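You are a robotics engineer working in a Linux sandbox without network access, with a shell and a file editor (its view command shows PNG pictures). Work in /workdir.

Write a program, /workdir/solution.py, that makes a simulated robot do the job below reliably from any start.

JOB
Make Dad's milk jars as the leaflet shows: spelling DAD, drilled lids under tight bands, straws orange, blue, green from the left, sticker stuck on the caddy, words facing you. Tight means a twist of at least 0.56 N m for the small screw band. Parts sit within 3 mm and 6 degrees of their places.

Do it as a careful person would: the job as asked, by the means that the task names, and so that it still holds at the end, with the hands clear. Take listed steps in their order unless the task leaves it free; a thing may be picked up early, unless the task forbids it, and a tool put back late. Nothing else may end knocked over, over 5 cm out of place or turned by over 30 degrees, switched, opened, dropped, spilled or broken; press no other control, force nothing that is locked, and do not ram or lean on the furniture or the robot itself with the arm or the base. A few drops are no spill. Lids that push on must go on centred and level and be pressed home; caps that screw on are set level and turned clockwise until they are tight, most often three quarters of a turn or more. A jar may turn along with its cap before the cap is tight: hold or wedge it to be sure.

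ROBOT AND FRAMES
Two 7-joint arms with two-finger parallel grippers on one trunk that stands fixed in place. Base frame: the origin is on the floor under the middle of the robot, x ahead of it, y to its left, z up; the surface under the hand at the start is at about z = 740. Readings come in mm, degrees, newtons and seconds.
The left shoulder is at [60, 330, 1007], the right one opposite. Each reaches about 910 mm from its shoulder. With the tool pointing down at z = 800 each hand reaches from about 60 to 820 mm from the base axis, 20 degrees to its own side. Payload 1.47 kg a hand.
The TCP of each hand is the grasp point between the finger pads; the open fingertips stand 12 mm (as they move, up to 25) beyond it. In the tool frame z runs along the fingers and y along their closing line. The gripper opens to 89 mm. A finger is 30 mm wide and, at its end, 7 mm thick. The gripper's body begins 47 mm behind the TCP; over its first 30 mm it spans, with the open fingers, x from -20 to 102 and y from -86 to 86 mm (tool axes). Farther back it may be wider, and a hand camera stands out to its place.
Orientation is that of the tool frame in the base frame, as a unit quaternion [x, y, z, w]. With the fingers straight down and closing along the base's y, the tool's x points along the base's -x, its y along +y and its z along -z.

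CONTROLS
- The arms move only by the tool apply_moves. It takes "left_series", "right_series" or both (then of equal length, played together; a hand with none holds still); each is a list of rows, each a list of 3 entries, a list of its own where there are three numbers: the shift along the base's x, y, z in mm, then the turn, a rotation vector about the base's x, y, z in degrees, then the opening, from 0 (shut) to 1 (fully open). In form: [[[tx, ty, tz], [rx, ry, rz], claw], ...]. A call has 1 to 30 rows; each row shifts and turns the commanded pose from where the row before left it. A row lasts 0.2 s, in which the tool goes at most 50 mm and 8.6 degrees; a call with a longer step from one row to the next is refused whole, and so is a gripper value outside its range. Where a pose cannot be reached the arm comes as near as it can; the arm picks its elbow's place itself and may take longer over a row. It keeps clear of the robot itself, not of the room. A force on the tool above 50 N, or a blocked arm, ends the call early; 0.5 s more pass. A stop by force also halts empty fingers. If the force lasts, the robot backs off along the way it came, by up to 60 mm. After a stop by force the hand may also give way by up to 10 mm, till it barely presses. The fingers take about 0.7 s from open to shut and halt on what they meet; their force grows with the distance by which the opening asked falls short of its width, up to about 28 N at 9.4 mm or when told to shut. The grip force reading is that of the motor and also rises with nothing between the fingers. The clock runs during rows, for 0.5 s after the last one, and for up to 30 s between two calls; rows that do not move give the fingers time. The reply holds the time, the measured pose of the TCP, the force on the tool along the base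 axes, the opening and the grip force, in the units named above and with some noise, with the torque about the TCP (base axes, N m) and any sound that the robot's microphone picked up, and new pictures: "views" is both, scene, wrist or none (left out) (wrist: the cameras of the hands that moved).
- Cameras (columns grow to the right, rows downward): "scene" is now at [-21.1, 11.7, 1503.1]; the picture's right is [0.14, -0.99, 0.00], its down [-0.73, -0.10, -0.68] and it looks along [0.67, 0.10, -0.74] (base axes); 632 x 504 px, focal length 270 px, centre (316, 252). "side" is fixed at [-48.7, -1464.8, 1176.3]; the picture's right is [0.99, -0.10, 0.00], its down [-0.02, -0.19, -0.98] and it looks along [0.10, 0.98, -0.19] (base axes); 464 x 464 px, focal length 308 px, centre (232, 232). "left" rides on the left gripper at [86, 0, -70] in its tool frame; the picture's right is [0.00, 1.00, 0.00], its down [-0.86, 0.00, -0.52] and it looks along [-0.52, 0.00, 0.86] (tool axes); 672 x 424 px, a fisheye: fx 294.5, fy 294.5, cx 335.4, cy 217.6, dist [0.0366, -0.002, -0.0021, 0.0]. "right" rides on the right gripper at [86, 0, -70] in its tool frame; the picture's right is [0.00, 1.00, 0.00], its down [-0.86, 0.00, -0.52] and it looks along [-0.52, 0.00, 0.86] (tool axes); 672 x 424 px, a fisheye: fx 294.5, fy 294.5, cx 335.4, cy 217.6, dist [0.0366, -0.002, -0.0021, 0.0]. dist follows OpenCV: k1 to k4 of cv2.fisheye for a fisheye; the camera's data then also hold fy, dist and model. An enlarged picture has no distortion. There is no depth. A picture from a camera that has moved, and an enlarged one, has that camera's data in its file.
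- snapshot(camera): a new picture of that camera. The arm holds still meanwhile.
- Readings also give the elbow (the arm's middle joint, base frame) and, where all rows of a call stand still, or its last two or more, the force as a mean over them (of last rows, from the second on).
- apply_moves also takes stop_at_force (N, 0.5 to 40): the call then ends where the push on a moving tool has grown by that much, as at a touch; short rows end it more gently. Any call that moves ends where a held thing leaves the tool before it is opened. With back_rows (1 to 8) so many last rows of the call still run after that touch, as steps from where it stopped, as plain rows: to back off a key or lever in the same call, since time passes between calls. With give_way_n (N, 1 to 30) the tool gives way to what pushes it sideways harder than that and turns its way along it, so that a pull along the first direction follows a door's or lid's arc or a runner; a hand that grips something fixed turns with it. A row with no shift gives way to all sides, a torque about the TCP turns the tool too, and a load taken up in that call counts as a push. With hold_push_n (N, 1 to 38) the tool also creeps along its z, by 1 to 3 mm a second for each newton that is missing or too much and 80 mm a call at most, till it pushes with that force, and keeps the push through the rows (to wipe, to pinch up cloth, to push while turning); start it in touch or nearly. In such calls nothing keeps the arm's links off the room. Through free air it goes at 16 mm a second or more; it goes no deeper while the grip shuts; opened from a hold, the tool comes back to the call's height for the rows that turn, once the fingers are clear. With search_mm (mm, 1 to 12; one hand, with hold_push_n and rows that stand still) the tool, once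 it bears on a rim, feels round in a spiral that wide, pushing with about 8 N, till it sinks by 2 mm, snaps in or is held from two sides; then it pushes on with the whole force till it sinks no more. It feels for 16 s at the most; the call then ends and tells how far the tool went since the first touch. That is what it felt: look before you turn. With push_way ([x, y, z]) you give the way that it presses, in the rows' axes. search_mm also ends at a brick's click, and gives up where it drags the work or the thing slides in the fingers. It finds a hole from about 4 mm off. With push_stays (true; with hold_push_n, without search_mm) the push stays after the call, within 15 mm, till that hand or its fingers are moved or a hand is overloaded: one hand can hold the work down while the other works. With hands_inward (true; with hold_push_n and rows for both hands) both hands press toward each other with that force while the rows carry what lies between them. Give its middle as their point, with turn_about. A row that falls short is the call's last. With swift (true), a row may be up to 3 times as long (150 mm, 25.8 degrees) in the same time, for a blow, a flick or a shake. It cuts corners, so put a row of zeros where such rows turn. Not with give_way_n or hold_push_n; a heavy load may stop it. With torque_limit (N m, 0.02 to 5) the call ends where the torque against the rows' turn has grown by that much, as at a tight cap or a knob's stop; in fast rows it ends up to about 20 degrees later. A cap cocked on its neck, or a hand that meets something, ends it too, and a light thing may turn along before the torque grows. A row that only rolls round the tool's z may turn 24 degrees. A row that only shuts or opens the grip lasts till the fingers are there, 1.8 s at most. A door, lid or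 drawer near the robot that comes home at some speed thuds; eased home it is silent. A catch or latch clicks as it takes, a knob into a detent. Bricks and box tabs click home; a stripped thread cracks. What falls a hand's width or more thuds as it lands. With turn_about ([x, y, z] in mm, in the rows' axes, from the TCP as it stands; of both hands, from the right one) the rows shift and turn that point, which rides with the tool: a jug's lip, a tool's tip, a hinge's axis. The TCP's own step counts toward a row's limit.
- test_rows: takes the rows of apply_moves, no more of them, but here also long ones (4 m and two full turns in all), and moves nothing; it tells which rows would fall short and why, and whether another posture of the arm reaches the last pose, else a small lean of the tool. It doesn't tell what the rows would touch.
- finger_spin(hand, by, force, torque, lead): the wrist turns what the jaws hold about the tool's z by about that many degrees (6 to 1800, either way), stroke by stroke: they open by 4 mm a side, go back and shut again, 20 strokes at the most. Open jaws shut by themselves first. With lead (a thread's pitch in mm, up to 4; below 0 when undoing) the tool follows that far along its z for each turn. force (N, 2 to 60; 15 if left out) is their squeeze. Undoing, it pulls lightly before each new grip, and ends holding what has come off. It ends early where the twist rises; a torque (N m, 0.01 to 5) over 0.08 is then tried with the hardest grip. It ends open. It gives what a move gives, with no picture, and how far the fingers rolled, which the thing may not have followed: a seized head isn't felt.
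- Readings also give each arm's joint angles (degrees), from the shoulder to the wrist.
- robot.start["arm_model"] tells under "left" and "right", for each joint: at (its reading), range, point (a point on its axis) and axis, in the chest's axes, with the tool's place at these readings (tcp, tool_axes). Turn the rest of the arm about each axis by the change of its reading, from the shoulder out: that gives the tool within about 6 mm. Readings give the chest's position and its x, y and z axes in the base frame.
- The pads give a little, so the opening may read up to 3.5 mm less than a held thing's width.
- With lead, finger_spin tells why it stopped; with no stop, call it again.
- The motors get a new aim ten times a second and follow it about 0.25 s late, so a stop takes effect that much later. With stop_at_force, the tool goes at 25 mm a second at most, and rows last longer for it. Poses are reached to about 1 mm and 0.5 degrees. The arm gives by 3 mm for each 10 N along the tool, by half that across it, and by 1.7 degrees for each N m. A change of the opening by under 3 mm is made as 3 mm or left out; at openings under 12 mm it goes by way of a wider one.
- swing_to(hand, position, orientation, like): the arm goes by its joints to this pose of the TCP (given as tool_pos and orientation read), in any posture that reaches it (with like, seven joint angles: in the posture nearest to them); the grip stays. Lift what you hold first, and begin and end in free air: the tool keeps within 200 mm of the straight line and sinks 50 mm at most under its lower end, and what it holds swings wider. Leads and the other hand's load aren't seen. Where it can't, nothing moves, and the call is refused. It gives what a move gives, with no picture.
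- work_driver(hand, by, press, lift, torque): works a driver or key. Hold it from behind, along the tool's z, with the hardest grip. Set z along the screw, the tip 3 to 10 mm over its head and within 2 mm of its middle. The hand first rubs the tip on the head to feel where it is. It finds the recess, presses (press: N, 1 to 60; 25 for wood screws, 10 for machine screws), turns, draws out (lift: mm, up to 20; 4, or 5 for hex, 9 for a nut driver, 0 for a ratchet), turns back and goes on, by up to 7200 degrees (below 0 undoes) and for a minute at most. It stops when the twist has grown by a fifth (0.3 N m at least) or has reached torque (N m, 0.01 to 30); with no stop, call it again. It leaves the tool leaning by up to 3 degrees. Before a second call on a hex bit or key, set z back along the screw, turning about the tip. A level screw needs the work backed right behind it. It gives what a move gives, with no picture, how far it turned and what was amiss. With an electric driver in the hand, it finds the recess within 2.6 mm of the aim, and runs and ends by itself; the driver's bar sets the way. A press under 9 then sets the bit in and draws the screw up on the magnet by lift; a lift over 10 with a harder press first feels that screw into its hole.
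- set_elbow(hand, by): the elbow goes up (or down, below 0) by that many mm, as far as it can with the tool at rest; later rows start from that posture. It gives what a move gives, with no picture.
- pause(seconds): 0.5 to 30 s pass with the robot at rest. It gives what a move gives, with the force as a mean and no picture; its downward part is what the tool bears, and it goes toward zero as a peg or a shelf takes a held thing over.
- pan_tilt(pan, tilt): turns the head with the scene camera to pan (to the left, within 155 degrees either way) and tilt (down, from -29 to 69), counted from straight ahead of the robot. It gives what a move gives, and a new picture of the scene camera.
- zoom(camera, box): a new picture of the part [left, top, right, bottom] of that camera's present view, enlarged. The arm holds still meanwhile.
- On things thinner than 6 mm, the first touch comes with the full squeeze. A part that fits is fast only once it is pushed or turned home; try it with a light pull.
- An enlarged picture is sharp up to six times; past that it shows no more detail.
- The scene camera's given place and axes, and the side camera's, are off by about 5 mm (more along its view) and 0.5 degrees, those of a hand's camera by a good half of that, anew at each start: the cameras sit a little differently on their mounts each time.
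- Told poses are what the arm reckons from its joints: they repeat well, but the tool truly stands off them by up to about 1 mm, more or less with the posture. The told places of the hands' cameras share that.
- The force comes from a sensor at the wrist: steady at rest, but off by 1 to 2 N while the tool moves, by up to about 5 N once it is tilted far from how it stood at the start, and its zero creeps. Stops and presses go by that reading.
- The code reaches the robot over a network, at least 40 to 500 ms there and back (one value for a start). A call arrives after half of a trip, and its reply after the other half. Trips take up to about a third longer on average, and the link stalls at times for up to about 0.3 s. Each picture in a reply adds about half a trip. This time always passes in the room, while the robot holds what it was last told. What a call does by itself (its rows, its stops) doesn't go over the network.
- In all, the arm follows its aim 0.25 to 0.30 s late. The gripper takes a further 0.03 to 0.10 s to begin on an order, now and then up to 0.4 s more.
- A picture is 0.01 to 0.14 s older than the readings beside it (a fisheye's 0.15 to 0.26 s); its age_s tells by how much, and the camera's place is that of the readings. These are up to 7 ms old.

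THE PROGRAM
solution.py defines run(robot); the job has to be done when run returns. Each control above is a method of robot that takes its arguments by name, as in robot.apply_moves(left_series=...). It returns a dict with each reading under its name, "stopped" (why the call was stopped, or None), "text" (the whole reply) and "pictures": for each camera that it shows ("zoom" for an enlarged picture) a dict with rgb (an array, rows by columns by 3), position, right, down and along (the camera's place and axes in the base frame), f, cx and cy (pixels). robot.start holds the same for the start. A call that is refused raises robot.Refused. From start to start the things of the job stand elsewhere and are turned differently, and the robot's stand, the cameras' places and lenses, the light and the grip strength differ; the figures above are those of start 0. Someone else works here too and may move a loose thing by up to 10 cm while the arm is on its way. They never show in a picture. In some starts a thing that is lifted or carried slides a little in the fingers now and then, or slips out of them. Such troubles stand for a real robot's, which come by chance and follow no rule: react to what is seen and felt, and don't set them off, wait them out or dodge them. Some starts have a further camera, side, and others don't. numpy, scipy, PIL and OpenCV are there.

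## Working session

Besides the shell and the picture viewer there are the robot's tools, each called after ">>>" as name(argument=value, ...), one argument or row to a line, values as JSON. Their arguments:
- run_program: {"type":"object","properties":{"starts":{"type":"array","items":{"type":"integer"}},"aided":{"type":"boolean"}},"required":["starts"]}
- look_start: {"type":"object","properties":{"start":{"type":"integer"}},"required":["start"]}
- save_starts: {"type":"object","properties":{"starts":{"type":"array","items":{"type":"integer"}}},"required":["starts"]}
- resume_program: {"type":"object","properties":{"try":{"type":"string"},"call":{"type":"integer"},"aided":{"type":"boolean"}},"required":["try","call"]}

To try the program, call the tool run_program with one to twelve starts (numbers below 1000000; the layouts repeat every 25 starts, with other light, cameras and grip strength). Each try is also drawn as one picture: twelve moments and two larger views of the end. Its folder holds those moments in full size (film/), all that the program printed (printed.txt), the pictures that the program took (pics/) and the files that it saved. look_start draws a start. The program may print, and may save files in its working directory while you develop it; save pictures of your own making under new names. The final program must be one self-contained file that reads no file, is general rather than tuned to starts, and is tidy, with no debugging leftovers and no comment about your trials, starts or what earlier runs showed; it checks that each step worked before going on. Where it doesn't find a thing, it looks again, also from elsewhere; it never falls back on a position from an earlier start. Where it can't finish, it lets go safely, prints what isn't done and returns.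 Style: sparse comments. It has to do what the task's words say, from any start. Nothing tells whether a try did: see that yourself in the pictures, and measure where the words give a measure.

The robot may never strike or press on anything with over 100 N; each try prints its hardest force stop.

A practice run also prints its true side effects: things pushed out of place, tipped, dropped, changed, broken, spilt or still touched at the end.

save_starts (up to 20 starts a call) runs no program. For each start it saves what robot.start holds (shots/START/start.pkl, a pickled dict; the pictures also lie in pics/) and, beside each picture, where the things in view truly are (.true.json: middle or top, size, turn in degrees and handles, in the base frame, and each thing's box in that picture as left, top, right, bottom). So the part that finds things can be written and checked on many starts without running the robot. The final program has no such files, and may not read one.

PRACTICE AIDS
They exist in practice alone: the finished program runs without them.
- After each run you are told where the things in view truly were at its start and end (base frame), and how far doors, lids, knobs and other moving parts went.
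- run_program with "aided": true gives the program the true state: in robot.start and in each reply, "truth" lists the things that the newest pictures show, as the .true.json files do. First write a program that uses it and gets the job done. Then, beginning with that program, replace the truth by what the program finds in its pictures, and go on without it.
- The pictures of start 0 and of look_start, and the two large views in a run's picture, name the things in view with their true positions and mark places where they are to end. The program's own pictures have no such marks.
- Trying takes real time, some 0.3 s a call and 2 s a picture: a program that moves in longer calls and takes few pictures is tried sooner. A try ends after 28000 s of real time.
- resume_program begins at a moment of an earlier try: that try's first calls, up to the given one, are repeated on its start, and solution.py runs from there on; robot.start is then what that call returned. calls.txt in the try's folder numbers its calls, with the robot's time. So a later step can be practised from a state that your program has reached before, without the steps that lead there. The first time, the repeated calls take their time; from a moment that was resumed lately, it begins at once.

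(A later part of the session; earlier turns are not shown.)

```bash
cd /workdir; ls; wc -l src/*; cat src/10_core.py
```

```text
__pycache__
b.sh
dev
mk.sh
mont.py
pics
rs.py
runs
shots
solution.py
src
src_old1
src_old2
src_old3
src_old4
start0
truth.py
  323 src/10_core.py
  172 src/20_see.py
  171 src/25_things.py
  757 src/30_job.py
   90 src/80_log.py
 1513 total
"""Makes Dad's milk jars: caddy, sticker, jars, lids, bands and straws, in the leaflet's order."""
import contextlib
import functools
import re

import cv2
import numpy as np
from scipy.spatial.transform import Rotation

UP = np.array([0.0, 0.0, 1.0])
FULL_GAP = 88.8
TABLE = 740.0
TRAY = 746.0


class Trouble(Exception):
    """A step did not go as it should."""


# ---------------------------------------------------------------- geometry

def rz(angle):
    return Rotation.from_euler("z", angle, degrees=True).as_matrix()


def ry(angle):
    return Rotation.from_euler("y", angle, degrees=True).as_matrix()


def wrap(angle):
    return (angle + 180.0) % 360.0 - 180.0


def way(angle):
    return rz(angle)[:, 0]


def azimuth(vector):
    return float(np.degrees(np.arctan2(vector[1], vector[0])))


def yaw(rot):
    return azimuth(rot[:, 0])


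def unit(vector):
    return vector / np.linalg.norm(vector)


def angle_between(a, b):
    return float(np.degrees(np.arctan2(np.linalg.norm(np.cross(a, b)), a @ b)))


def turning(a, b):
    """The least turn that takes one direction into another."""
    return Rotation.align_vectors([b], [a])[0].as_matrix()


def at(point, z):
    return np.array([point[0], point[1], z], float)


def apart(a, b):
    return float(np.hypot(a[0] - b[0], a[1] - b[1]))


def down(heading):
    """Fingers straight down, the hand's camera on the side of this heading."""
    return rz(heading) @ np.diag([1.0, -1.0, -1.0])


def leaning(toward, lean, roll):
    """Fingers leaning toward a heading; roll 0 has the camera on top, 90 on the left."""
    return rz(toward) @ ry(-lean) @ down(roll)


def tip_length(gap):
    """How far the fingertips stand beyond the TCP."""
    return np.sqrt(55.0 ** 2 - (gap / 2 - 8.935) ** 2) - 30.04


# ---------------------------------------------------------------- cameras

class View:
    """A picture with the camera that took it."""

    def __init__(self, picture):
        self.image = cv2.GaussianBlur(np.log(picture["rgb"].astype(np.float32) + 12), (0, 0), 0.8)
        self.origin = np.array(picture["position"], float)
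        self.axes = np.array([picture[key] for key in ("right", "down", "along")], float).T
        self.f = picture["f"]
        self.centre = np.array([picture["cx"], picture["cy"]])
        self.dist = picture["dist"] if picture.get("model") == "fisheye" else None

    def project(self, points):
        local = (np.asarray(points, float) - self.origin) @ self.axes
        flat, depth = local[..., :2], local[..., 2:]
        if self.dist is None:
            return self.centre + self.f * flat / np.maximum(depth, 1e-3)
        radius = np.linalg.norm(flat, axis=-1, keepdims=True) + 1e-9
        angle = np.arctan2(radius, depth)
        bent = angle * (1 + sum(k * angle ** (2 * i + 2) for i, k in enumerate(self.dist)))
        return self.centre + self.f * flat * bent / radius

    def sample(self, pixels):
        """Log colours at rows of pixels; not a number outside the picture."""
        return cv2.remap(self.image, pixels.astype(np.float32), None, cv2.INTER_LINEAR, borderValue=(np.nan,) * 3)

    def pixel_size(self, point):
        return float(np.linalg.norm(point - self.origin) / self.f)

    def box(self, middle, radius):
        """The part of the picture that shows a ball of this radius."""
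        x, y = self.project(middle)
        half = radius / self.pixel_size(middle)
        height, width = self.image.shape[:2]
        x, y = np.clip(x, 10, width - 10), np.clip(y, 10, height - 10)
        return [float(v) for v in (max(0, x - half), max(0, y - half), min(width, x + half), min(height, y + half))]


# ---------------------------------------------------------------- the robot

class Link:
    """Calls the robot and keeps its newest readings."""

    def __init__(self, robot):
        self.robot = robot
        self.state = robot.start

    def call(self, control, **arguments):
        try:
            reply = getattr(self.robot, control)(**arguments)
        except self.robot.Refused as refusal:
            raise Trouble(f"{control} was refused: {refusal}")
        if "left_tool_pos" in reply:
            self.state = reply
        return reply

    def picture(self, camera, box=None):
        if box is None:
            return View(self.call("snapshot", camera=camera)["pictures"][camera])
        return View(self.call("zoom", camera=camera, box=box)["pictures"]["zoom"])


class Head:
    def __init__(self, link):
        self.link = link
        self.whole = View(link.call("pan_tilt", pan=0, tilt=50)["pictures"]["scene"])

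    def look(self, middle, radius):
        return self.link.picture("scene", self.whole.box(middle, radius))


class Arm:
    def __init__(self, link, name):
        self.link, self.name = link, name
        self.sign = 1 if name == "left" else -1
        self.shoulder = np.array([60.0, 330.0 * self.sign, 1007.0])
        self.opening = min(self.gap, FULL_GAP)
        self.kept = None
        self.arrive()
        self.lens = link.picture(name)
        self.lens.origin = self.rot.T @ (self.lens.origin - self.pos)
        self.lens.axes = self.rot.T @ self.lens.axes
        self.lens_error = np.zeros(3)

    def read(self, key):
        return np.array(self.link.state[f"{self.name}_{key}"], float)

    @property
    def gap(self):
        return float(self.read("finger_gap"))

    @property
    def holding(self):
        return self.opening == 0 and self.gap > 0.2

    def near(self, pos, rot, distance, angle):
        turn = np.degrees(Rotation.from_matrix(rot @ self.rot.T).magnitude())
        return np.linalg.norm(pos - self.pos) < distance and turn < angle

    def arrive(self, *aim):
        """Takes the pose from the readings. They waver after a move, so an aim that they bear out tells more."""
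        self.pos, self.rot = self.read("tool_pos"), Rotation.from_quat(self.read("orientation")).as_matrix()
        self.rested = False
        if aim and self.near(*aim, 2, 1):
            self.pos, self.rot = aim

    def rest(self):
        if not self.rested:
            self.link.call("pause", seconds=0.5)
            self.arrive()
            self.rested = True

    def bearing(self, point):
        return azimuth(point - self.shoulder)

    def easier_side(self, start, start_yaw, goal, goal_yaw):
        """The heading, as counted from a thing's own, that turns the wrist least when the thing is carried."""
        def cost(side):
            first, last = wrap(start_yaw + side - self.bearing(start)), wrap(goal_yaw + side - self.bearing(goal))
            return abs(first - last) + 1000 * (max(abs(first), abs(last)) > 155)

        return min((90, -90), key=cost)

    def within_reach(self, point):
        """The point, drawn toward the shoulder as far as a hand that points down needs it."""
        out = at(point - self.shoulder, 0)
        limit = 68.0 + np.sqrt(648.0 ** 2 - (point[2] - 760.0) ** 2)
        return point - out * max(0.0, 1 - limit / np.linalg.norm(out))

    def look(self, middle=None, radius=None):
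        self.rest()
        box = None if middle is None else self.lens.box(self.rot.T @ (middle - self.pos), radius)
        view = self.link.picture(self.name, box)
        view.origin += self.rot @ self.lens_error
        return view

    def play(self, shifts, turns, **options):
        """Runs rows; tells whether they were stopped."""
        rows = [[list(map(float, s)), list(map(float, t)), self.opening / FULL_GAP] for s, t in zip(shifts, turns)]
        for first in range(0, len(rows), 30):
            if self.link.call("apply_moves", **{f"{self.name}_series": rows[first:first + 30]}, **options)["stopped"]:
                self.arrive()
                return True
        rot = self.rot
        for turn in Rotation.from_rotvec(turns, degrees=True).as_matrix():
            rot = turn @ rot
        self.arrive(self.pos + np.sum(shifts, axis=0), rot)
        return False

    def shift(self, by=(0, 0, 0), turn=0.0, rows=1, **options):
        return self.play([np.array(by) / rows] * rows, [UP * turn / rows] * rows, **options)

    def grip(self, gap):
        self.opening = float(np.clip(gap, 0, FULL_GAP))
        self.shift()
        return self.gap

    def move(self, pos=None, rot=None, gap=None, step=45.0, **options):
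        """Goes straight to a pose, easing in and out; tells whether a stop that was asked for ended the move."""
        pos = self.pos if pos is None else np.asarray(pos, float)
        rot = self.rot if rot is None else rot
        self.opening = self.opening if gap is None else gap
        change = rot @ self.rot.T
        spin = np.degrees(np.arctan2(change[1, 0] - change[0, 1], change[0, 0] + change[1, 1]))
        wrist = self.read("joint angles")[6] + self.sign * (spin - self.bearing(pos) + self.bearing(self.pos))
        if abs(spin) > 45 and abs(wrist) > 180:
            spin -= 360 * np.sign(spin)
        tilt = Rotation.from_matrix(rz(-spin) @ change).as_rotvec()
        rows = max(np.linalg.norm(pos - self.pos) / step, (abs(spin) + np.degrees(np.linalg.norm(tilt))) / 8)
        share = np.linspace(0, 1, max(1, int(np.ceil(rows * 1.5))) + 1)
        share = share * share * (3 - 2 * share)
        path = Rotation.from_rotvec(np.outer(share, UP * np.radians(spin))) * Rotation.from_rotvec(np.outer(share, tilt))
        turns = (path[1:] * path[:-1].inv()).as_rotvec(degrees=True)
        if self.play(np.outer(np.diff(share), pos - self.pos), turns, **options):
            if "stop_at_force" in options:
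                return True
            raise Trouble(f"the {self.name} hand was stopped: {self.link.state['stopped']}")
        if not options and not self.near(pos, rot, 2, 1):
            self.rest()
            if 2 < np.linalg.norm(pos - self.pos) < 25:
                self.shift(pos - self.pos)
        self.check_pose(pos, rot)
        return False

    def check_pose(self, pos, rot):
        if not self.near(pos, rot, 6, 4):
            raise Trouble(f"the {self.name} hand did not reach {np.round(pos)}")

    def settle(self, pos, rot, within=0.6, point=(0, 0, 0), **options):
        """Moves, then works off what the joints' friction has left at a point of the tool."""
        self.move(pos, rot, **options)
        for _ in range(3):
            self.rest()
            error = pos - self.pos + (rot - self.rot) @ point
            if np.linalg.norm(error * (1, 1, 0.5)) < within:
                break
            self.shift(error)

    def touch(self, z, force, step=5.0):
        """Goes straight down to a height; tells whether something stopped it."""
        return self.move(at(self.pos, z), step=step, stop_at_force=force)

    def rise(self, z, step=45.0):
        if z > self.pos[2]:
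            self.move(at(self.pos, z), step=step)

    def press(self, force, slant, **options):
        """Pushes down; the slant toward the shoulder offsets the sideways give of the arm."""
        push_way = -slant * way(self.bearing(self.pos)) - UP
        self.shift(rows=8, hold_push_n=force, push_way=push_way.tolist(), **options)

    def let_up(self):
        """Ends a push, under which the arm has given way."""
        self.shift(22 * UP, rows=3)
        self.rest()

    def spin(self, by, torque):
        """Screws what is between the fingers; gives how far they rolled and the twist that stopped them."""
        reply = self.link.call("finger_spin", hand=self.name, by=by, force=20, torque=torque, lead=4 if by > 0 else -4)
        self.opening = self.gap
        self.arrive()
        rolled = re.search(r"fingers rolled: -?([\d.]+)", reply["text"])
        slipped = re.search(r"at about ([\d.]+) N m", reply["text"])
        twist = float(slipped[1]) if slipped else torque * ("torque asked for" in reply["text"])
        return float(rolled[1]) if rolled else 0.0, twist

    def swing(self, pos, rot, like=None):
        """Goes by the joints to a pose, in the arm's plain posture unless another is given."""
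        bearing = self.bearing(pos)
        like = like or [-self.sign * bearing, 10.0, 0.0, 110.0, 0.0, 60.0, self.sign * wrap(yaw(rot) - bearing)]
        self.link.call("swing_to", hand=self.name, position=pos.tolist(), like=like,
                       orientation=Rotation.from_matrix(rot).as_quat().tolist())
        self.arrive(pos, rot)
        self.check_pose(pos, rot)

    def park(self):
        place = np.array([300.0, 500.0 * self.sign, 1000.0])
        if self.kept is not None:
            self.move([450.0, 280.0 * self.sign, self.pos[2]], step=30)
        elif np.linalg.norm(place - self.pos) > 6:
            self.swing(place, down(90 * self.sign))
```

```bash
cd /workdir; cat src/20_see.py src/25_things.py
```

```text
# ---------------------------------------------------------------- matching outlines

# What an edge looks like: any step, darker inside, brighter inside, less yellow inside, or a bright line.
STEP, DARK, BRIGHT, PALE, LINE = range(5)


class Outline:
    """Edge points with their outward ways, the side from which each shows, and their look."""

    def __init__(self, points, along, out, side, look):
        self.points = np.array(points, float)
        self.along, self.out, self.side = (np.broadcast_to(v, self.points.shape) for v in (along, out, side))
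        self.look = np.broadcast_to(look, len(self.points))

    def parts(self):
        return self.points, self.along, self.out, self.side, self.look

    def __add__(self, other):
        return Outline(*map(np.concatenate, zip(self.parts(), other.parts())))

    def placed(self, pos, rot=np.eye(3)):
        return Outline(self.points @ rot.T + pos, self.along @ rot.T, self.out @ rot.T, self.side @ rot.T, self.look)

    def seen_from(self, origin):
        shows = np.sum(self.side * (origin - self.points), axis=1) > 0
        return Outline(*(part[shows] for part in self.parts()))


def path(corners, spacing, look, side=UP):
    """An outline along corners that run anticlockwise as seen from its side."""
    corners = np.array(corners, float)
    corners = np.pad(corners, ((0, 0), (0, 3 - corners.shape[1])))
    legs = np.diff(corners, axis=0)
    length = np.r_[0, np.cumsum(np.linalg.norm(legs, axis=1))]
    count = max(1, round(length[-1] / spacing))
    marks = (np.arange(count) + 0.5) * length[-1] / count
    leg = np.searchsorted(length, marks) - 1
    along = legs[leg] / np.diff(length)[leg, None]
    return Outline(corners[leg] + along * (marks - length[leg])[:, None], along, np.cross(along, side), side, look)


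def circle(radius, z, look, half=None):
    """A level circle; of a silhouette only the "near" or the "far" half shows."""
    angle = np.linspace(0, 2 * np.pi, int(12 + 2.5 * radius), endpoint=False)
    out = np.c_[np.cos(angle), np.sin(angle), 0 * angle]
    return Outline(radius * out + z * UP, np.cross(UP, out), out, {None: UP, "near": out, "far": -out}[half], look)


def flanks(radius, low, high, toward, look):
    """The two sides of an upright cylinder, seen from a level offset."""
    bearing = azimuth(toward)
    spread = np.degrees(np.arccos(min(1.0, radius / np.hypot(*toward[:2]))))
    heights = np.outer(np.linspace(low, high, 20), UP)
    left, right = (Outline(radius * way(a) + heights, UP, way(a), way(bearing), look)
                   for a in (bearing - spread, bearing + spread))
    return left + right


def ranked(hits):
    return sorted(hits, key=lambda hit: -hit[0])


def best(hits):
    return ranked(hits)[0]


def contrast(inside, on, outside, look):
    step = outside - inside
    if look == STEP:
        return np.sqrt(np.mean(step ** 2, axis=-1)) + np.abs(step[..., 0] - step[..., 2])
    if look in (DARK, BRIGHT):
        return step.mean(axis=-1) * (0.5 if look == DARK else -0.5)
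    if look == PALE:
        return 2 * (step[..., 0] - step[..., 2])
    return 0.5 * (on - np.maximum(inside, outside)).mean(axis=-1)


def saturated(strength):
    strength = np.maximum(np.nan_to_num(strength), 0)
    return strength / (strength + 0.06)


def across(outline, spot):
    """Where the outline's points lie under a projection, and the outward ways there."""
    points = spot(outline.points)
    normal = (spot(outline.points + 0.1 * outline.along) - points) @ [[0, 1], [-1, 0]]
    normal *= np.sign(np.sum(normal * (spot(outline.points + 0.1 * outline.out) - points), axis=1))[:, None]
    return points, normal / (np.linalg.norm(normal, axis=1, keepdims=True) + 1e-12)


def search(outline, view, pos, rot, reach, cell, turns=(0,), count=1, spacing=0):
    """Slides and turns an outline in its own plane; gives the best (score, pos, rot)."""
    cell = max(cell, view.pixel_size(pos))
    eye = rot.T @ (view.origin - pos)

    def spot(points):
        return (eye + (points - eye) * eye[2] / (eye[2] - points[:, 2:]))[:, :2] / cell

    shapes = [outline.placed(0, rz(turn)).seen_from(eye) for turn in turns]
    spots = [across(shape, spot) for shape in shapes]
    steps = int(np.ceil(np.asarray(reach) / cell))
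    half = steps + int(max(np.abs(points).max() for points, _ in spots)) + 3
    grid = np.arange(-half, half + 0.6, 0.5) * cell - cell / 4
    plane = pos + grid[None, :, None] * rot[:, 0] + grid[:, None, None] * rot[:, 1]
    flat = cv2.resize(view.sample(view.project(plane)), None, fx=0.5, fy=0.5, interpolation=cv2.INTER_AREA)

    def moved(by):
        return cv2.warpAffine(flat, np.c_[np.eye(2), -by], flat.shape[1::-1], borderValue=(np.nan,) * 3)

    @functools.lru_cache(None)
    def evidence(look, sector):
        normal, tangent = 1.5 * way(22.5 * sector)[:2], 1.5 * way(22.5 * sector + 90)[:2]
        strength = contrast(moved(-normal), flat, moved(normal), look)
        clutter = contrast(moved(-tangent), flat, moved(tangent), look)
        return saturated(strength - np.abs(clutter))

    scores = np.zeros((len(turns), 2 * steps + 1, 2 * steps + 1), np.float32)
    for score, shape, (points, normal) in zip(scores, shapes, spots):
        sectors = np.round(np.degrees(np.arctan2(normal[:, 1], normal[:, 0])) / 22.5).astype(int) % 16
        for (x, y), look, sector in zip(np.round(points).astype(int) + half, shape.look, sectors):
            score += evidence(look, sector)[y - steps:y + steps + 1, x - steps:x + steps + 1] / len(points)
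    found = []
    for _ in range(count):
        turn, y, x = np.unravel_index(scores.argmax(), scores.shape)
        found.append((float(scores.max()), pos + rot[:, :2] @ [x - steps, y - steps] * cell, rot @ rz(turns[turn])))
        near = int(spacing / cell)
        scores[:, max(0, y - near):y + near, max(0, x - near):x + near] = 0
    return found


def edges(outline, view, width):
    """For each point, how many pixels outward its edge lies, and how clear it is."""
    points, normal = across(outline, view.project)
    offsets = np.linspace(-2.5 * width, 2.5 * width, 31)
    pixels = points[:, None] + offsets[:, None] * normal[:, None]
    strength = np.zeros(pixels.shape[:2])
    for look in set(outline.look):
        these = outline.look == look
        span = max(1.5, width / 2, 0.8 / view.pixel_size(outline.points[0]) if look == LINE else 0)
        step = span * normal[these, None]
        strength[these] = contrast(*(view.sample(pixels[these] + k * step) for k in (-1, 0, 1)), look)
    shown = np.isfinite(strength).all(axis=1)
    strength = np.maximum(np.nan_to_num(strength), 0)
    weight = strength ** 3 * np.exp(-0.5 * (offsets / width) ** 2) + 1e-12
    offset = weight @ offsets / weight.sum(axis=1)
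    peak = saturated(strength[:, 11:20].max(axis=1) - 0.5 * np.median(strength, axis=1))
    return points, normal, offset, shown * peak * np.exp(-0.5 * (offset / width) ** 2)


def fit(outline, views, pos, rot, slack, blur=1.0):
    """Draws an outline onto the edges in the views; slack is its freedom in its own axes (mm, degrees)."""
    def posed(change):
        change = change * slack
        return pos + rot @ change[:3], rot @ Rotation.from_rotvec(change[3:], degrees=True).as_matrix()

    change, clear = np.zeros(6), []
    for share in np.repeat([1.0, 0.6, 0.35, 0.2], 4) if blur else [0.0]:
        normal_matrix, pull, clear = np.eye(6), -change, []
        for view in views:
            now, now_rot = posed(change)
            shape = outline.seen_from(now_rot.T @ (view.origin - now))
            width = max(1.6, share * blur / view.pixel_size(now))
            points, normal, offset, weight = edges(shape.placed(now, now_rot), view, width)
            nudged = [shape.placed(*posed(change + 1e-3 * axis)).points for axis in np.eye(6)]
            slope = np.sum((view.project(nudged) - points) * normal, axis=2) / 1e-3
            normal_matrix += (slope * weight ** 2) @ slope.T / 4
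            pull += (slope * weight ** 2) @ offset / 4
            clear.append(weight.mean())
        change += np.linalg.solve(normal_matrix, pull)
    return (float(np.mean(clear)), *posed(change))


# ---------------------------------------------------------------- the things

class Kind:
    """A sort of thing: its outline from afar, its outline for a first close search, and its parts for the fit."""

    def __init__(self, name, radius, heights, rough, flat, parts, turns=(0,), tile=480):
        self.name, self.radius, self.heights, self.turns, self.tile = name, radius, heights, turns, tile
        self.rough, self.flat, self.parts = rough, flat, parts
        self.outline = functools.reduce(Outline.__add__, parts)
        self.cell = max(0.6, radius / 45)

    def fit(self, view, pos, rot, slack, blur=1.0):
        """Like fit; the score is that of the part that shows worst."""
        _, pos, rot = fit(self.outline, [view], pos, rot, slack, blur)
        return min(fit(part, [view], pos, rot, 0, 0)[0] for part in self.parts), pos, rot

    def spot(self, view, guesses, rot, reach, tilt=0, depth=2):
        """The best (score, pos, rot) within reach of the guesses."""
        turns = (0,) if len(self.turns) == 1 else np.arange(-8, 9, 2)
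        hits = [hit for guess in guesses for hit in search(self.flat, view, guess, rot, reach, self.cell, turns, 3, 8)]
        slack = (3, 3, depth, tilt, tilt, 3 * (len(turns) > 1))
        return best(self.fit(view, pos, rot, slack, 2 * self.cell) for _, pos, rot in ranked(hits)[:4])

    def scan(self, view, middle):
        """Likely places within 240 mm of a point, seen from afar."""
        def around(centre, reach, count):
            return search(self.rough, view, centre, rz(azimuth(centre - view.origin)), reach,
                          max(1.5, self.cell), self.turns, count, 45)

        offsets = np.arange(-240, 240, self.tile) + self.tile / 2
        hits = [hit for x in offsets for y in offsets
                for hit in around(at(middle, self.heights[0]) + (x, y, 0), self.tile / 2, 5)]
        return hits if len(offsets) == 1 else [around(pos, 35, 1)[0] for _, pos, _ in ranked(hits)[:14]]


def box(x0, y0, x1, y1, spacing):
    return path([(x0, y0), (x1, y0), (x1, y1), (x0, y1), (x0, y0)], spacing, STEP)


def bubble(half_width, half_height, look):
    angle = np.linspace(0, 2 * np.pi, 121)
    ring = np.c_[np.cos(angle), np.sin(angle)]
    return path(np.sign(ring) * np.abs(ring) ** 0.4 * (half_width, half_height), 2.5, look)


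def strokes(width, *lines):
    """Both edges of white strokes on black."""
    line = functools.reduce(Outline.__add__, (path(corners, 2, DARK) for corners in lines))
    left, right = (Outline(line.points - inward * width / 2, line.along, inward, UP, DARK)
                   for inward in (line.out, -line.out))
    return left + right


def facing(angle):
    """The frame of an upright sheet whose face looks toward a heading."""
    return np.c_[way(angle + 90), UP, way(angle)]


# The caddy's origin is on its top; its x points from the deck to the pockets.
CADDY_TOP, POCKET_FLOOR, DECK, POCKET_ROW, POCKETS = 774.0, 752.0, -34.0, 26.0, (74.0, 0.0, -74.0)
CADDY_EDGES = functools.reduce(Outline.__add__, [box(-2.25, y - 28.25, 54.25, y + 28.25, 4) for y in POCKETS],
                               box(-66, -115, 66, 115, 6))
CADDY = Kind("caddy", 133, [CADDY_TOP], CADDY_EDGES, CADDY_EDGES, [CADDY_EDGES], range(0, 360, 3))

# The sticker's x runs along its words.
STICKER_EDGE = bubble(42.3, 18, DARK)
WORDS = strokes(1.6, [(-4.2, -2), (-4.2, 9)], [(1.7, -2), (1.7, 9)], [(-12.4, 5), (-16.4, -8.5)], [(13.7, -2), (13.7, 8)],
                [(5, -2), (5, 8)], [(-31.1, -2), (-31.1, 3)], [(-26.2, -2), (-26.2, 3)], [(-20.9, -2), (-20.9, 3)])
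STICKER = Kind("sticker", 46, [786.5], STICKER_EDGE, STICKER_EDGE + WORDS, [bubble(40.6, 16.75, LINE), WORDS],
               range(-132, -23, 6))

# A jar's origin is on its milk, this high over its foot; its x looks out of its label.
MILK_HEIGHT, MOUTH, LABEL_PLACE = 59.0, 36.0, np.array([26.7, 0.0, -15.0])
MILK = circle(24.4, 0, STEP) + circle(24.4, 0, PALE, "far")
GLASS = circle(22.5, MOUTH, PALE, "far")
JAR = Kind("jar", 35, [TRAY + MILK_HEIGHT],
           circle(24, 0, PALE, "far") + GLASS + flanks(24.5, -47, 1, -700 * way(0), PALE) + circle(24, -52, PALE, "near"),
           MILK, [MILK + GLASS], tile=120)
BORE = circle(19.15, MOUTH, DARK) + circle(19.15, MOUTH - 9.6, BRIGHT)
JAR_FROM_ABOVE = Kind("jar", 26, [], None, BORE, [BORE])
LABELS = {"A": bubble(18.2, 17.4, DARK) + strokes(2.7, [(-8.7, -10.5), (-1.2, 8)], [(8.7, -10.5), (1.2, 8)]),
          "D": bubble(16.3, 17.4, DARK) + strokes(2.7, [(-5.5, -9), (-5.5, 9)], [
              (-2, -10.3), (2.5, -8.2), (5.5, -4.5), (6.6, 0), (5.7, 4.7), (2.6, 8.8), (-2, 10.8)])}

# Lids and bands have their origin on their top.
LID_DEPTH, BAND_DEPTH = 3.0, 14.0
RIM = circle(22.7, 0, STEP, "far") + circle(22.7, -2.6, STEP, "near")
HOLE = circle(4.9, -1.3, STEP, "near") + circle(4.9, -2.8, STEP, "far")
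LID = Kind("lid", 24, [761.0, TRAY + LID_DEPTH, TABLE + LID_DEPTH, CADDY_TOP + LID_DEPTH],
           circle(22.7, -1, PALE) + RIM + HOLE + HOLE, RIM + HOLE, [RIM, HOLE])
INNER = circle(19.4, 0, STEP)
OUTER = circle(24.9, -0.9, STEP, "far") + circle(24, 0, STEP, "near") + circle(25.6, -BAND_DEPTH, STEP, "near")
BAND = Kind("band", 26, [TRAY + BAND_DEPTH, TABLE + BAND_DEPTH, CADDY_TOP + BAND_DEPTH],
            circle(24.05, 0, PALE) + INNER, INNER + OUTER, [INNER, OUTER])
SHUT_TOP = Kind("lid under its band", 26, [], None, OUTER + HOLE + HOLE, [OUTER + INNER, HOLE.placed(-UP)])

# A straw's colour is known by how red, green and blue swing along its stripes.
STRAW_LENGTH, STRIPE = 150.0, 18.75
STRAW_COLOURS = {"orange": (0.06, 0.39, 0.92), "blue": (0.84, 0.51, 0.18), "green": (0.72, 0.33, 0.61)}


def search_straw(view, top, length, colour, reach, cell):
    """The best (score, top) for an upright straw of this colour that shows over this length."""
    steps = np.arange(-reach, reach, cell)
    depths = np.arange(2, length, 2.5)
    hits = []
    for x in steps[::2]:
        tops = top + np.c_[np.full_like(steps, x), steps, 0 * steps]
        tones = view.sample(view.project(tops[:, None] - depths[:, None] * UP))
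        swing = np.exp(2j * np.pi * depths / STRIPE) @ (tones - tones.mean(axis=1, keepdims=True)) / len(depths)
        matched = np.abs(swing @ STRAW_COLOURS[colour])
        scores = np.nan_to_num(matched - 3 * np.sqrt(np.abs(np.sum(np.abs(swing) ** 2, axis=1) - matched ** 2)))
        hits.append((float(scores.max()), tops[scores.argmax()]))
    return best(hits)


def straw_axis(views, point, low, high):
    """From two views of a straw's sides between two heights over a point: a score, its place there, its direction."""
    scores, normals = [], []
    for view in views:
        frame = facing(azimuth(view.origin - point))
        middle = point + UP * (low + high) / 2
        sides = flanks(3.5, (low - high) / 2, (high - low) / 2, view.origin - point, STEP).placed(0, frame.T)
        _, pos, frame = search(sides, view, middle, frame, 12, 0.5, np.arange(-12, 12.1, 1))[0]
        score, pos, frame = fit(sides, [view], pos, frame, (2, 0, 0, 0, 0, 2))
        scores.append(score)
        normals.append(unit(np.cross(pos - view.origin, frame[:, 1])))
    axis = unit(np.cross(*normals))
    place = np.linalg.solve([*normals, UP], [*(n @ view.origin for n, view in zip(normals, views)), point[2]])
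    return min(scores), place, axis * np.sign(axis[2])


def read_label(view, milk):
    """The best (score, letter, frame of the jar) for the label of the jar that stands here."""
    hits = []
    for letter, label in LABELS.items():
        tries = [search(label, view, milk + rz(angle) @ LABEL_PLACE, facing(angle), 6, 0.6)[0]
                 for angle in azimuth(view.origin - milk) + np.arange(-57, 58, 3)]
        for _, pos, frame in ranked(tries)[:4]:
            score, _, frame = fit(label, [view], pos, frame, (2, 2, 2, 0, 3, 0))
            hits.append((score, letter, frame @ facing(0).T))
    return best(hits)


def fingers(gap):
    """The fingers' silhouette for their own camera, about the middle of the tips."""
    def edge(start, end, out):
        return Outline(np.linspace(start, end, 14), np.subtract(end, start) / 10, out, (1, 0, -1), DARK)

    halves = []
    for s in (1, -1):
        y = s * gap / 2
        halves.append(edge((14.3, y + 3 * s, -0.65), (14.3, y + 6.3 * s, -0.65), UP)
                      + edge((15, y + 7.4 * s, -3), (15, y + 7.4 * s, -12), (0, s, 0))
                      + edge((7.5, y + 14.1 * s, -19), (7.5, y + 14.1 * s, -30), (0, s, 0))
                      + edge((10, y, -1.4), (-10, y, -1.4), (0, -s, 0))
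                      + edge((-14.5, y, -5), (-14.5, y, -30), (0, -s, 0)))
    return halves[0] + halves[1]


def find_fingers(view, pos, rot, gap):
    """How far from their told place the fingers seem to be, with a score."""
    tips = pos + tip_length(gap) * rot[:, 2]
    ray = unit(tips - view.origin)
    frame = np.c_[rot[:, 1], np.cross(ray, rot[:, 1]), ray]
    shape = fingers(gap).placed(0, frame.T @ rot)
    _, found, _ = best(search(shape, view, tips + depth * ray, frame, 12, 0.4)[0] for depth in range(-9, 10, 2))
    score, found, _ = fit(shape, [view], found, frame, (5, 5, 5, 0, 0, 0))
    return score, found - tips
```

```bash
cd /workdir; sed -n 1,400p src/30_job.py
```

```text
# ---------------------------------------------------------------- the job

HOME = np.array([428.0, -5.0, CADDY_TOP])
WORD = dict(zip(POCKETS, "DAD"))
STRAWS = dict(zip(POCKETS, ("orange", "blue", "green")))
MILK_TOP = POCKET_FLOOR + MILK_HEIGHT
LID_TOP = MILK_TOP + MOUTH + 2
STRAW_TOP = POCKET_FLOOR + 5 + STRAW_LENGTH
TIGHT = 0.56
CLEAR, SURE, FAINT = 0.55, 0.42, 0.25
TRIES = 5
OVERHEAD = 78.0
LANE = DECK - 12
# With its tail, the sticker's near edge bears as if it ran this much aslant.
ASLANT = -4.5
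SIDEWAYS_POSTURE = [25.0, 47.0, -15.0, 151.0, 5.0, -82.0, 105.0]


class Held:
    """Grips a thing and keeps where it sits in the tool's frame."""

    def __init__(self, arm, kind, pos, width):
        self.arm, self.kind, self.width = arm, kind, width
        arm.rest()
        self.offset, self.frame = arm.rot.T @ (pos - arm.pos) * (1, 0, 1), arm.rot.T
        self.unloaded = arm.read("contact_force")[2]
        arm.grip(0)
        self.feel()

    @property
    def pos(self):
        return self.arm.pos + self.arm.rot @ self.offset

    def feel(self):
        if abs(self.arm.gap - self.width) > 3:
            raise Trouble(f"the {self.kind.name} is not in the hand")

    def weight(self):
        self.arm.rest()
        return self.unloaded - self.arm.read("contact_force")[2]

    def level(self, heading):
        return turning(down(heading) @ self.frame[:, 2], UP) @ down(heading)

    def bring(self, pos, heading, within=0.3):
        """Brings the thing, level, exactly to a place."""
        rot = self.level(heading)
        self.arm.settle(pos - rot @ self.offset, rot, within, step=20)

    def lower(self, z, force):
        """Lowers the thing toward a height till it bears; gives the height that it came to."""
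        self.arm.touch(self.arm.pos[2] + z - self.pos[2], force, 2)
        self.feel()
        return self.pos[2]

    def seat(self, mouth, heading, depth, spacing):
        """Lowers the thing this deep past a rim; where it meets the rim, it tries again a little aside."""
        for miss in range(24):
            if miss % 6 == 0:
                self.bring(mouth + 8 * UP, heading, 2)
                self.look()
            self.bring(mouth + 3 * UP + spacing * np.sqrt(miss + (miss > 0)) * way(137.5 * miss), heading)
            if self.lower(mouth[2] - depth - 6, 3) < mouth[2] - 0.65 * depth:
                return
            self.arm.shift(3 * UP)
        raise Trouble(f"the {self.kind.name} doesn't go into its place")


class HeldJar(Held):
    """A jar hangs upright from the fingers, and can only slide down in them."""

    def look(self):
        self.feel()
        view = self.arm.look(self.pos, 50)
        score, now, _ = best(JAR.fit(view, self.pos - depth * UP, np.eye(3), (0.3, 0.3, 2, 0, 0, 0), 1.5)
                             for depth in range(-3, 16, 3))
        if score > FAINT and abs(now[2] - self.pos[2]) > 2:
            self.offset[2] += self.pos[2] - now[2]

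    def weigh(self):
        if self.weight() < 0.6:
            raise Trouble("the jar has slipped")

    def carry(self, pos, heading):
        """Stops if the jar bumps or slips onto something."""
        self.weigh()
        for _ in range(5):
            stopped = self.arm.move(pos - down(heading) @ self.offset, down(heading), step=20, stop_at_force=2)
            self.weigh()
            self.look()
            if not stopped:
                return
        raise Trouble("the jar catches on something")


class HeldRing(Held):
    """A lid or a band may shift and tilt in the fingers."""

    def __init__(self, arm, kind, pos, width):
        super().__init__(arm, kind, pos, width)
        score, seen, _ = kind.spot(arm.look(pos, kind.radius + 15), [self.pos], np.eye(3), 10, depth=0.5)
        if score < FAINT or apart(seen, self.pos) > 4:
            raise Trouble(f"the {kind.name} is not between the fingers")
        self.seen = arm.rot.T @ (seen - arm.pos)
        self.offset[1] = self.seen[1]

    def look(self):
        self.feel()
        arm, kind = self.arm, self.kind
        arm.rest()
        pos, rot = arm.pos + arm.rot @ self.seen, arm.rot @ self.frame
        view = arm.look(pos, kind.radius + 15)
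        score, now, now_rot = kind.fit(view, pos, rot, (2, 2, 0, 0, 0, 0), 1.5)
        if score < SURE or np.linalg.norm(now - pos) > 1.5:
            guesses = [pos + depth * arm.rot[:, 2] for depth in (-3, 0, 3, 6, 10)]
            score, now, now_rot = best([(score + 0.03, now, now_rot), kind.spot(view, guesses, rot, 12, tilt=3)])
        if score < FAINT:
            raise Trouble(f"the {kind.name} has slid in the fingers")
        slide = arm.rot.T @ (now - pos) * (1, 0, 1)
        if np.linalg.norm(slide) > 1.5:
            self.offset, self.seen, self.frame = self.offset + slide, self.seen + slide, arm.rot.T @ now_rot


class Job:
    def __init__(self, robot):
        self.link = Link(robot)
        self.left, self.right = Arm(self.link, "left"), Arm(self.link, "right")
        self.head = Head(self.link)
        self.caddy_pos, self.caddy_rot = HOME, np.eye(3)
        self.leads = {}
        self.held = None
        self.filled = []
        self.filling = None
        self.steadied = False
        self.turned = 0.0
        self.tries = 0
        self.faults = []

    def steps(self):
        yield "checking the hands' cameras", self.calibrate
        yield "turning the caddy to the front", self.place_caddy
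        yield "laying the sticker", self.lay_sticker
        yield "pressing the sticker on", self.press_sticker
        for number in range(len(POCKETS)):
            yield f"jar {number + 1}", self.place_jar
        for number, y in enumerate(POCKETS):
            yield f"lid {number + 1}", functools.partial(self.place_lid, y)
        for number, y in enumerate(POCKETS):
            yield f"band {number + 1}", functools.partial(self.place_band, y)
            yield f"tightening band {number + 1}", functools.partial(self.tighten, y)
        yield "letting go of the caddy", self.leave_caddy
        for y in POCKETS[::-1]:
            yield f"the {STRAWS[y]} straw", functools.partial(self.place_straw, y)
        yield "the last look", self.inspect

    def attempt(self, name, step):
        for self.tries in range(TRIES):
            self.held = None
            try:
                step()
                return True
            except Trouble as trouble:
                print(f"{name}: {trouble}")
                self.let_go()
        return False

    def let_go(self, for_good=False):
        """Sets down what is held, but for a sticker or straw that is kept for the next try, and clears the hands."""
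        self.steadied = False
        self.leads.clear()
        for arm in sorted((self.left, self.right), key=lambda arm: -arm.pos[2]):
            if for_good or not arm.holding:
                arm.kept = None
            with contextlib.suppress(Trouble):
                if arm.holding and arm.kept is None:
                    self.set_down(arm)
            if self.held and self.held.arm is arm:
                self.leads[self.held.kind] = [(1.0, at(self.held.pos, self.held.kind.heights[0]), np.eye(3))]
            with contextlib.suppress(Trouble):
                arm.shift(15 * UP, rows=3)
                arm.rise(935)
            with contextlib.suppress(Trouble):
                arm.park()

    def set_down(self, arm):
        if arm is self.right and arm.pos[2] > 890 and self.over_caddy(arm.pos, 40):
            arm.move(self.on_caddy(DECK, -200, 897), step=30)
        arm.touch(TABLE + 15, 3)
        arm.grip(arm.gap + 16)

    # ------------------------------------------------------------ finding things

    def on_caddy(self, x, y, z):
        return at(self.caddy_pos + self.caddy_rot @ (x, y, 0), z)

    def over_caddy(self, pos, margin=0):
        return bool(np.all(np.abs(self.caddy_rot.T @ (pos - self.caddy_pos))[:2] < np.add((66, 115), margin)))

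    def overview(self, arm=None, x=590.0):
        """Pictures of the whole top, by the head or else by a hand."""
        for y in (330, 0, -330):
            middle = np.array([x, y, 780.0])
            if arm is None:
                yield self.head.look(middle, 260), middle
            elif y * arm.sign >= 0:
                arm.swing(np.array([470.0, y, 1050.0]), down(0))
                yield arm.look(), middle

    def survey(self, kind, *eye):
        """Likely places for things of a kind, the likeliest first."""
        hits = []
        for hit in ranked(hit for view, middle in self.overview(*eye) for hit in kind.scan(view, middle)):
            if hit[0] > SURE and all(apart(hit[1], other[1]) > 50 for other in hits):
                hits.append(hit)
        return hits

    def see(self, arm, kind, guesses, reach, rot=np.eye(3), tilt=0, least=FAINT):
        view = arm.look(guesses[0], kind.radius + reach + 5)
        score, pos, rot = kind.spot(view, guesses, rot, reach, tilt)
        if score < least:
            raise Trouble(f"the {kind.name} is not where it was")
        return pos, rot

    def confirm(self, arm, kind, pos, rot=np.eye(3), least=FAINT):
        """Measures a thing again, which must not have moved far."""
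        now, rot = self.see(arm, kind, [pos], 10, rot, least=least)
        if apart(now, pos) > 6:
            raise Trouble(f"the {kind.name} has moved")
        return now, rot

    def confirm_caddy(self, arm, least=CLEAR):
        self.caddy_pos, self.caddy_rot = self.confirm(arm, CADDY, self.caddy_pos, self.caddy_rot, least)

    def look_down(self, arm, kind, guess, heading, z, least=SURE):
        """Measures a thing from straight above, where its height doesn't matter."""
        for _ in range(2):
            arm.move(arm.within_reach(at(guess - OVERHEAD * way(heading), z)), down(heading))
            before, (guess, _) = guess, self.see(arm, kind, [guess], 25, least=least)
            if apart(before, guess) < 6:
                break
        return guess

    def find(self, arm, kind, examine):
        """Follows leads, the nearest first, till one bears examining; looks for new ones, at last from elsewhere."""
        for eye in (None, (None, 590.0), (None, 510.0), (arm, 590.0)):
            if eye:
                arm.park()
                hits = [hit for hit in self.survey(kind, *eye) if not self.placed(kind, hit[1])]
                sure = [hit for hit in hits[:3] if hit[0] > 0.73 * hits[0][0]]
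                self.leads[kind] = sorted(sure, key=lambda hit: hit[1][0]) + hits[len(sure):4]
            while self.leads.get(kind):
                _, pos, rot = self.leads[kind].pop(0)
                if np.linalg.norm(arm.within_reach(at(pos, 780)) - at(pos, 780)) < 40:
                    with contextlib.suppress(Trouble):
                        return examine(pos, rot)
        raise Trouble(f"no {kind.name} was found")

    def placed(self, kind, pos):
        """Whether a lead, taken from afar at the height of the trays, points at the filled caddy."""
        return kind is not CADDY and any(apart(pos, self.on_caddy(POCKET_ROW + 35, y, 0)) < 60 for y in self.filled)

    def measure_caddy(self, arm, heading, reach=10):
        arm.move(arm.within_reach(at(self.on_caddy(DECK, 0, 0) + 30 * way(heading), 928)), down(heading))
        self.caddy_pos, self.caddy_rot = self.see(arm, CADDY, [self.caddy_pos], reach, self.caddy_rot, least=SURE)

    def survey_caddy(self):
        """Finds the caddy anew, roughly."""
        self.left.park()
        self.right.park()
        hits = self.survey(CADDY) or self.survey(CADDY, self.left) or self.survey(CADDY, self.right)
        if not hits:
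            raise Trouble("the caddy was not found")
        _, self.caddy_pos, self.caddy_rot = hits[0]

    def visit_caddy(self, arm):
        """Brings an empty hand over the caddy and measures it, wherever it has gone."""
        self.survey_caddy()
        heading = yaw(self.caddy_rot) + 90
        arm.swing(arm.within_reach(self.on_caddy(DECK, 0, 960)), down(heading))
        arm.grip(FULL_GAP)
        for reach in (85, 10):
            self.measure_caddy(arm, heading, reach)

    # ------------------------------------------------------------ the steps

    def calibrate(self):
        """The fingertips tell how each camera sits on its hand."""
        for arm in (self.left, self.right):
            place = np.array([390.0, (400.0 + 25 * self.tries) * arm.sign, 830.0])
            arm.swing(at(place, 950), down(90 * arm.sign))
            arm.move(place, gap=60)
            arm.shift(rows=2)
            score, error = find_fingers(arm.look(arm.pos + 5 * arm.rot[:, 2], 55), arm.pos, arm.rot, arm.gap)
            if score < SURE:
                raise Trouble(f"the {arm.name} camera doesn't show the fingers")
            arm.lens_error -= arm.rot.T @ error
            arm.rise(950)

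    def place_caddy(self):
        self.survey_caddy()
        goal = HOME + DECK * way(0)
        arm = self.left if self.on_caddy(DECK, 0, 0)[1] > 0 else self.right
        side = arm.easier_side(self.caddy_pos, yaw(self.caddy_rot), goal, 0)
        arm.swing(arm.within_reach(self.on_caddy(DECK, 0, 950)), down(yaw(self.caddy_rot) + side))
        arm.grip(84)
        self.measure_caddy(arm, yaw(self.caddy_rot) + side, 35)
        arm.settle(self.on_caddy(DECK, 0, 820), down(yaw(self.caddy_rot) + side), 1.5)
        self.confirm_caddy(arm)
        if arm.touch(CADDY_TOP + 4, 6) or abs(arm.grip(0) - 64) > 3:
            arm.grip(84)
            raise Trouble("the fingers missed the caddy's deck")
        arm.rise(CADDY_TOP + 24, step=10)
        arm.move([goal[0], arm.pos[1], arm.pos[2]], step=30)
        arm.move(at(goal, arm.pos[2]), down(side), step=30)
        arm.touch(CADDY_TOP - 4, 5)
        arm.grip(84)
        arm.rise(860)
        self.caddy_pos, self.caddy_rot = HOME, np.eye(3)
        self.measure_caddy(arm, side, 20)
        if apart(self.caddy_pos, HOME) > 12 or abs(yaw(self.caddy_rot)) > 2.5:
            raise Trouble("the caddy stands askew")
        arm.park()

    def peel_sticker(self):
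        """The right hand pinches the sticker's free edge; the left holds its tray down."""
        left, right = self.left, self.right

        def examine(pos, rot):
            right.swing(at(pos - 60 * way(0), 940), down(-90))
            right.move(at(pos, 880), gap=FULL_GAP)
            return self.see(right, STICKER, [pos], 35, rot, least=SURE)

        pos, rot = self.find(right, STICKER, examine)
        ahead, aside = rot[:, 1], -rot[:, 0]
        sideways = leaning(azimuth(ahead), 68, -90)
        right.move(at(pos - 70 * way(0), 990), gap=24)
        right.swing(at(pos - 90 * ahead, 925), sideways, SIDEWAYS_POSTURE)
        right.move(pos - 80 * ahead + 5 * aside + 55 * UP)
        pos, rot = self.confirm(right, STICKER, pos, rot)

        slanted = leaning(azimuth(ahead) - 65, 35, 0)
        on_tray = at(pos + 6 * ahead + 71 * aside, TRAY + 8.6) - tip_length(0) * slanted[:, 2]
        left.swing(np.array([450.0, pos[1] + 330, 950.0]), down(-65))
        left.move(on_tray + 80 * UP, slanted, gap=0)
        left.settle(on_tray + 10 * UP, slanted, 1.5)
        if not left.touch(on_tray[2] - 10, 4, 3) or left.pos[2] > on_tray[2] + 4:
            raise Trouble("the left hand missed the tray")
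        left.press(18, 0.35, push_stays=True)

        pos, rot = self.confirm(right, STICKER, pos, rot)
        ahead, aside = rot[:, 1], -rot[:, 0]
        sideways = leaning(azimuth(ahead) + ASLANT, 68, -90)
        pinch = at(pos - 8.7 * ahead + 4.5 * aside, 787.5) - tip_length(0) * sideways[:, 2]
        right.settle(pinch - 20 * ahead, sideways)
        if right.move(pinch, step=4, stop_at_force=5) and np.linalg.norm(right.pos - pinch) > 3:
            right.move(pinch - 30 * ahead)
            raise Trouble("the fingers met the sticker's block")
        right.rest()
        right.kept = right.rot.T @ (pos - right.pos), right.rot.T @ rot
        right.grip(0)
        right.shift(14 * UP, rows=7)
        right.shift(26 * UP, rows=5)
        left.let_up()
        left.rise(860)
        left.move([450.0, max(200.0, left.pos[1]), 950.0], down(-30))

    def lay_sticker(self):
        """The far edge goes down first, a little short; the left fingers keep the sticker from following the right ones."""
        left, right = self.left, self.right
        if self.tries:
            self.visit_caddy(left)
            left.park()
        if right.kept is None:
            self.peel_sticker()
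        offset, frame = right.kept
        sideways = leaning(yaw(self.caddy_rot) + ASLANT, 68, -90)
        right.move(self.on_caddy(DECK, 0, 830) - sideways @ offset, sideways, step=25)
        right.move(self.on_caddy(DECK, 0, 795) - sideways @ offset, step=25)
        left.move(self.on_caddy(0, 0, 900), down(yaw(self.caddy_rot)), gap=FULL_GAP)
        self.confirm_caddy(left)
        for clearance in (4, 4, 1.5, 1.5, 1.5):
            right.rest()
            pos, rot = self.see(left, STICKER, [right.pos + right.rot @ offset], 10, right.rot @ frame, 4, SURE)
            offset, frame = right.rot.T @ (pos - right.pos), right.rot.T @ rot
            turn = turning(rot[:, 0], -self.caddy_rot[:, 1])
            far_edge, goal = pos + 18 * rot[:, 1], self.on_caddy(DECK + 18.6, 0, CADDY_TOP + 0.5)
            if apart(far_edge, goal) < 0.6 and angle_between(rot[:, 0], -self.caddy_rot[:, 1]) < 0.7 and clearance < 2:
                break
            right.settle(goal + clearance * UP + turn @ (right.pos - far_edge), turn @ right.rot, 0.4)
        right.settle(at(right.pos, right.pos[2] + goal[2] - (right.pos + right.rot @ (offset + 18 * frame[:, 1]))[2]),
                     right.rot, 0.4)

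        near_edge = right.pos + right.rot @ (offset - 17.7 * frame[:, 1])
        near_edge += self.caddy_rot[:, 1] * (self.caddy_rot[:, 1] @ (right.pos - near_edge))
        behind = leaning(yaw(self.caddy_rot) + 180 + ASLANT, 32, 180)
        stop = near_edge + (9 - tip_length(39)) * behind[:, 2] - 15 * behind[:, 0]
        left.move(stop - 50 * behind[:, 2] - 4 * behind[:, 0], behind, gap=39)
        left.settle(stop - 22 * behind[:, 2] - 4 * behind[:, 0], behind)
```

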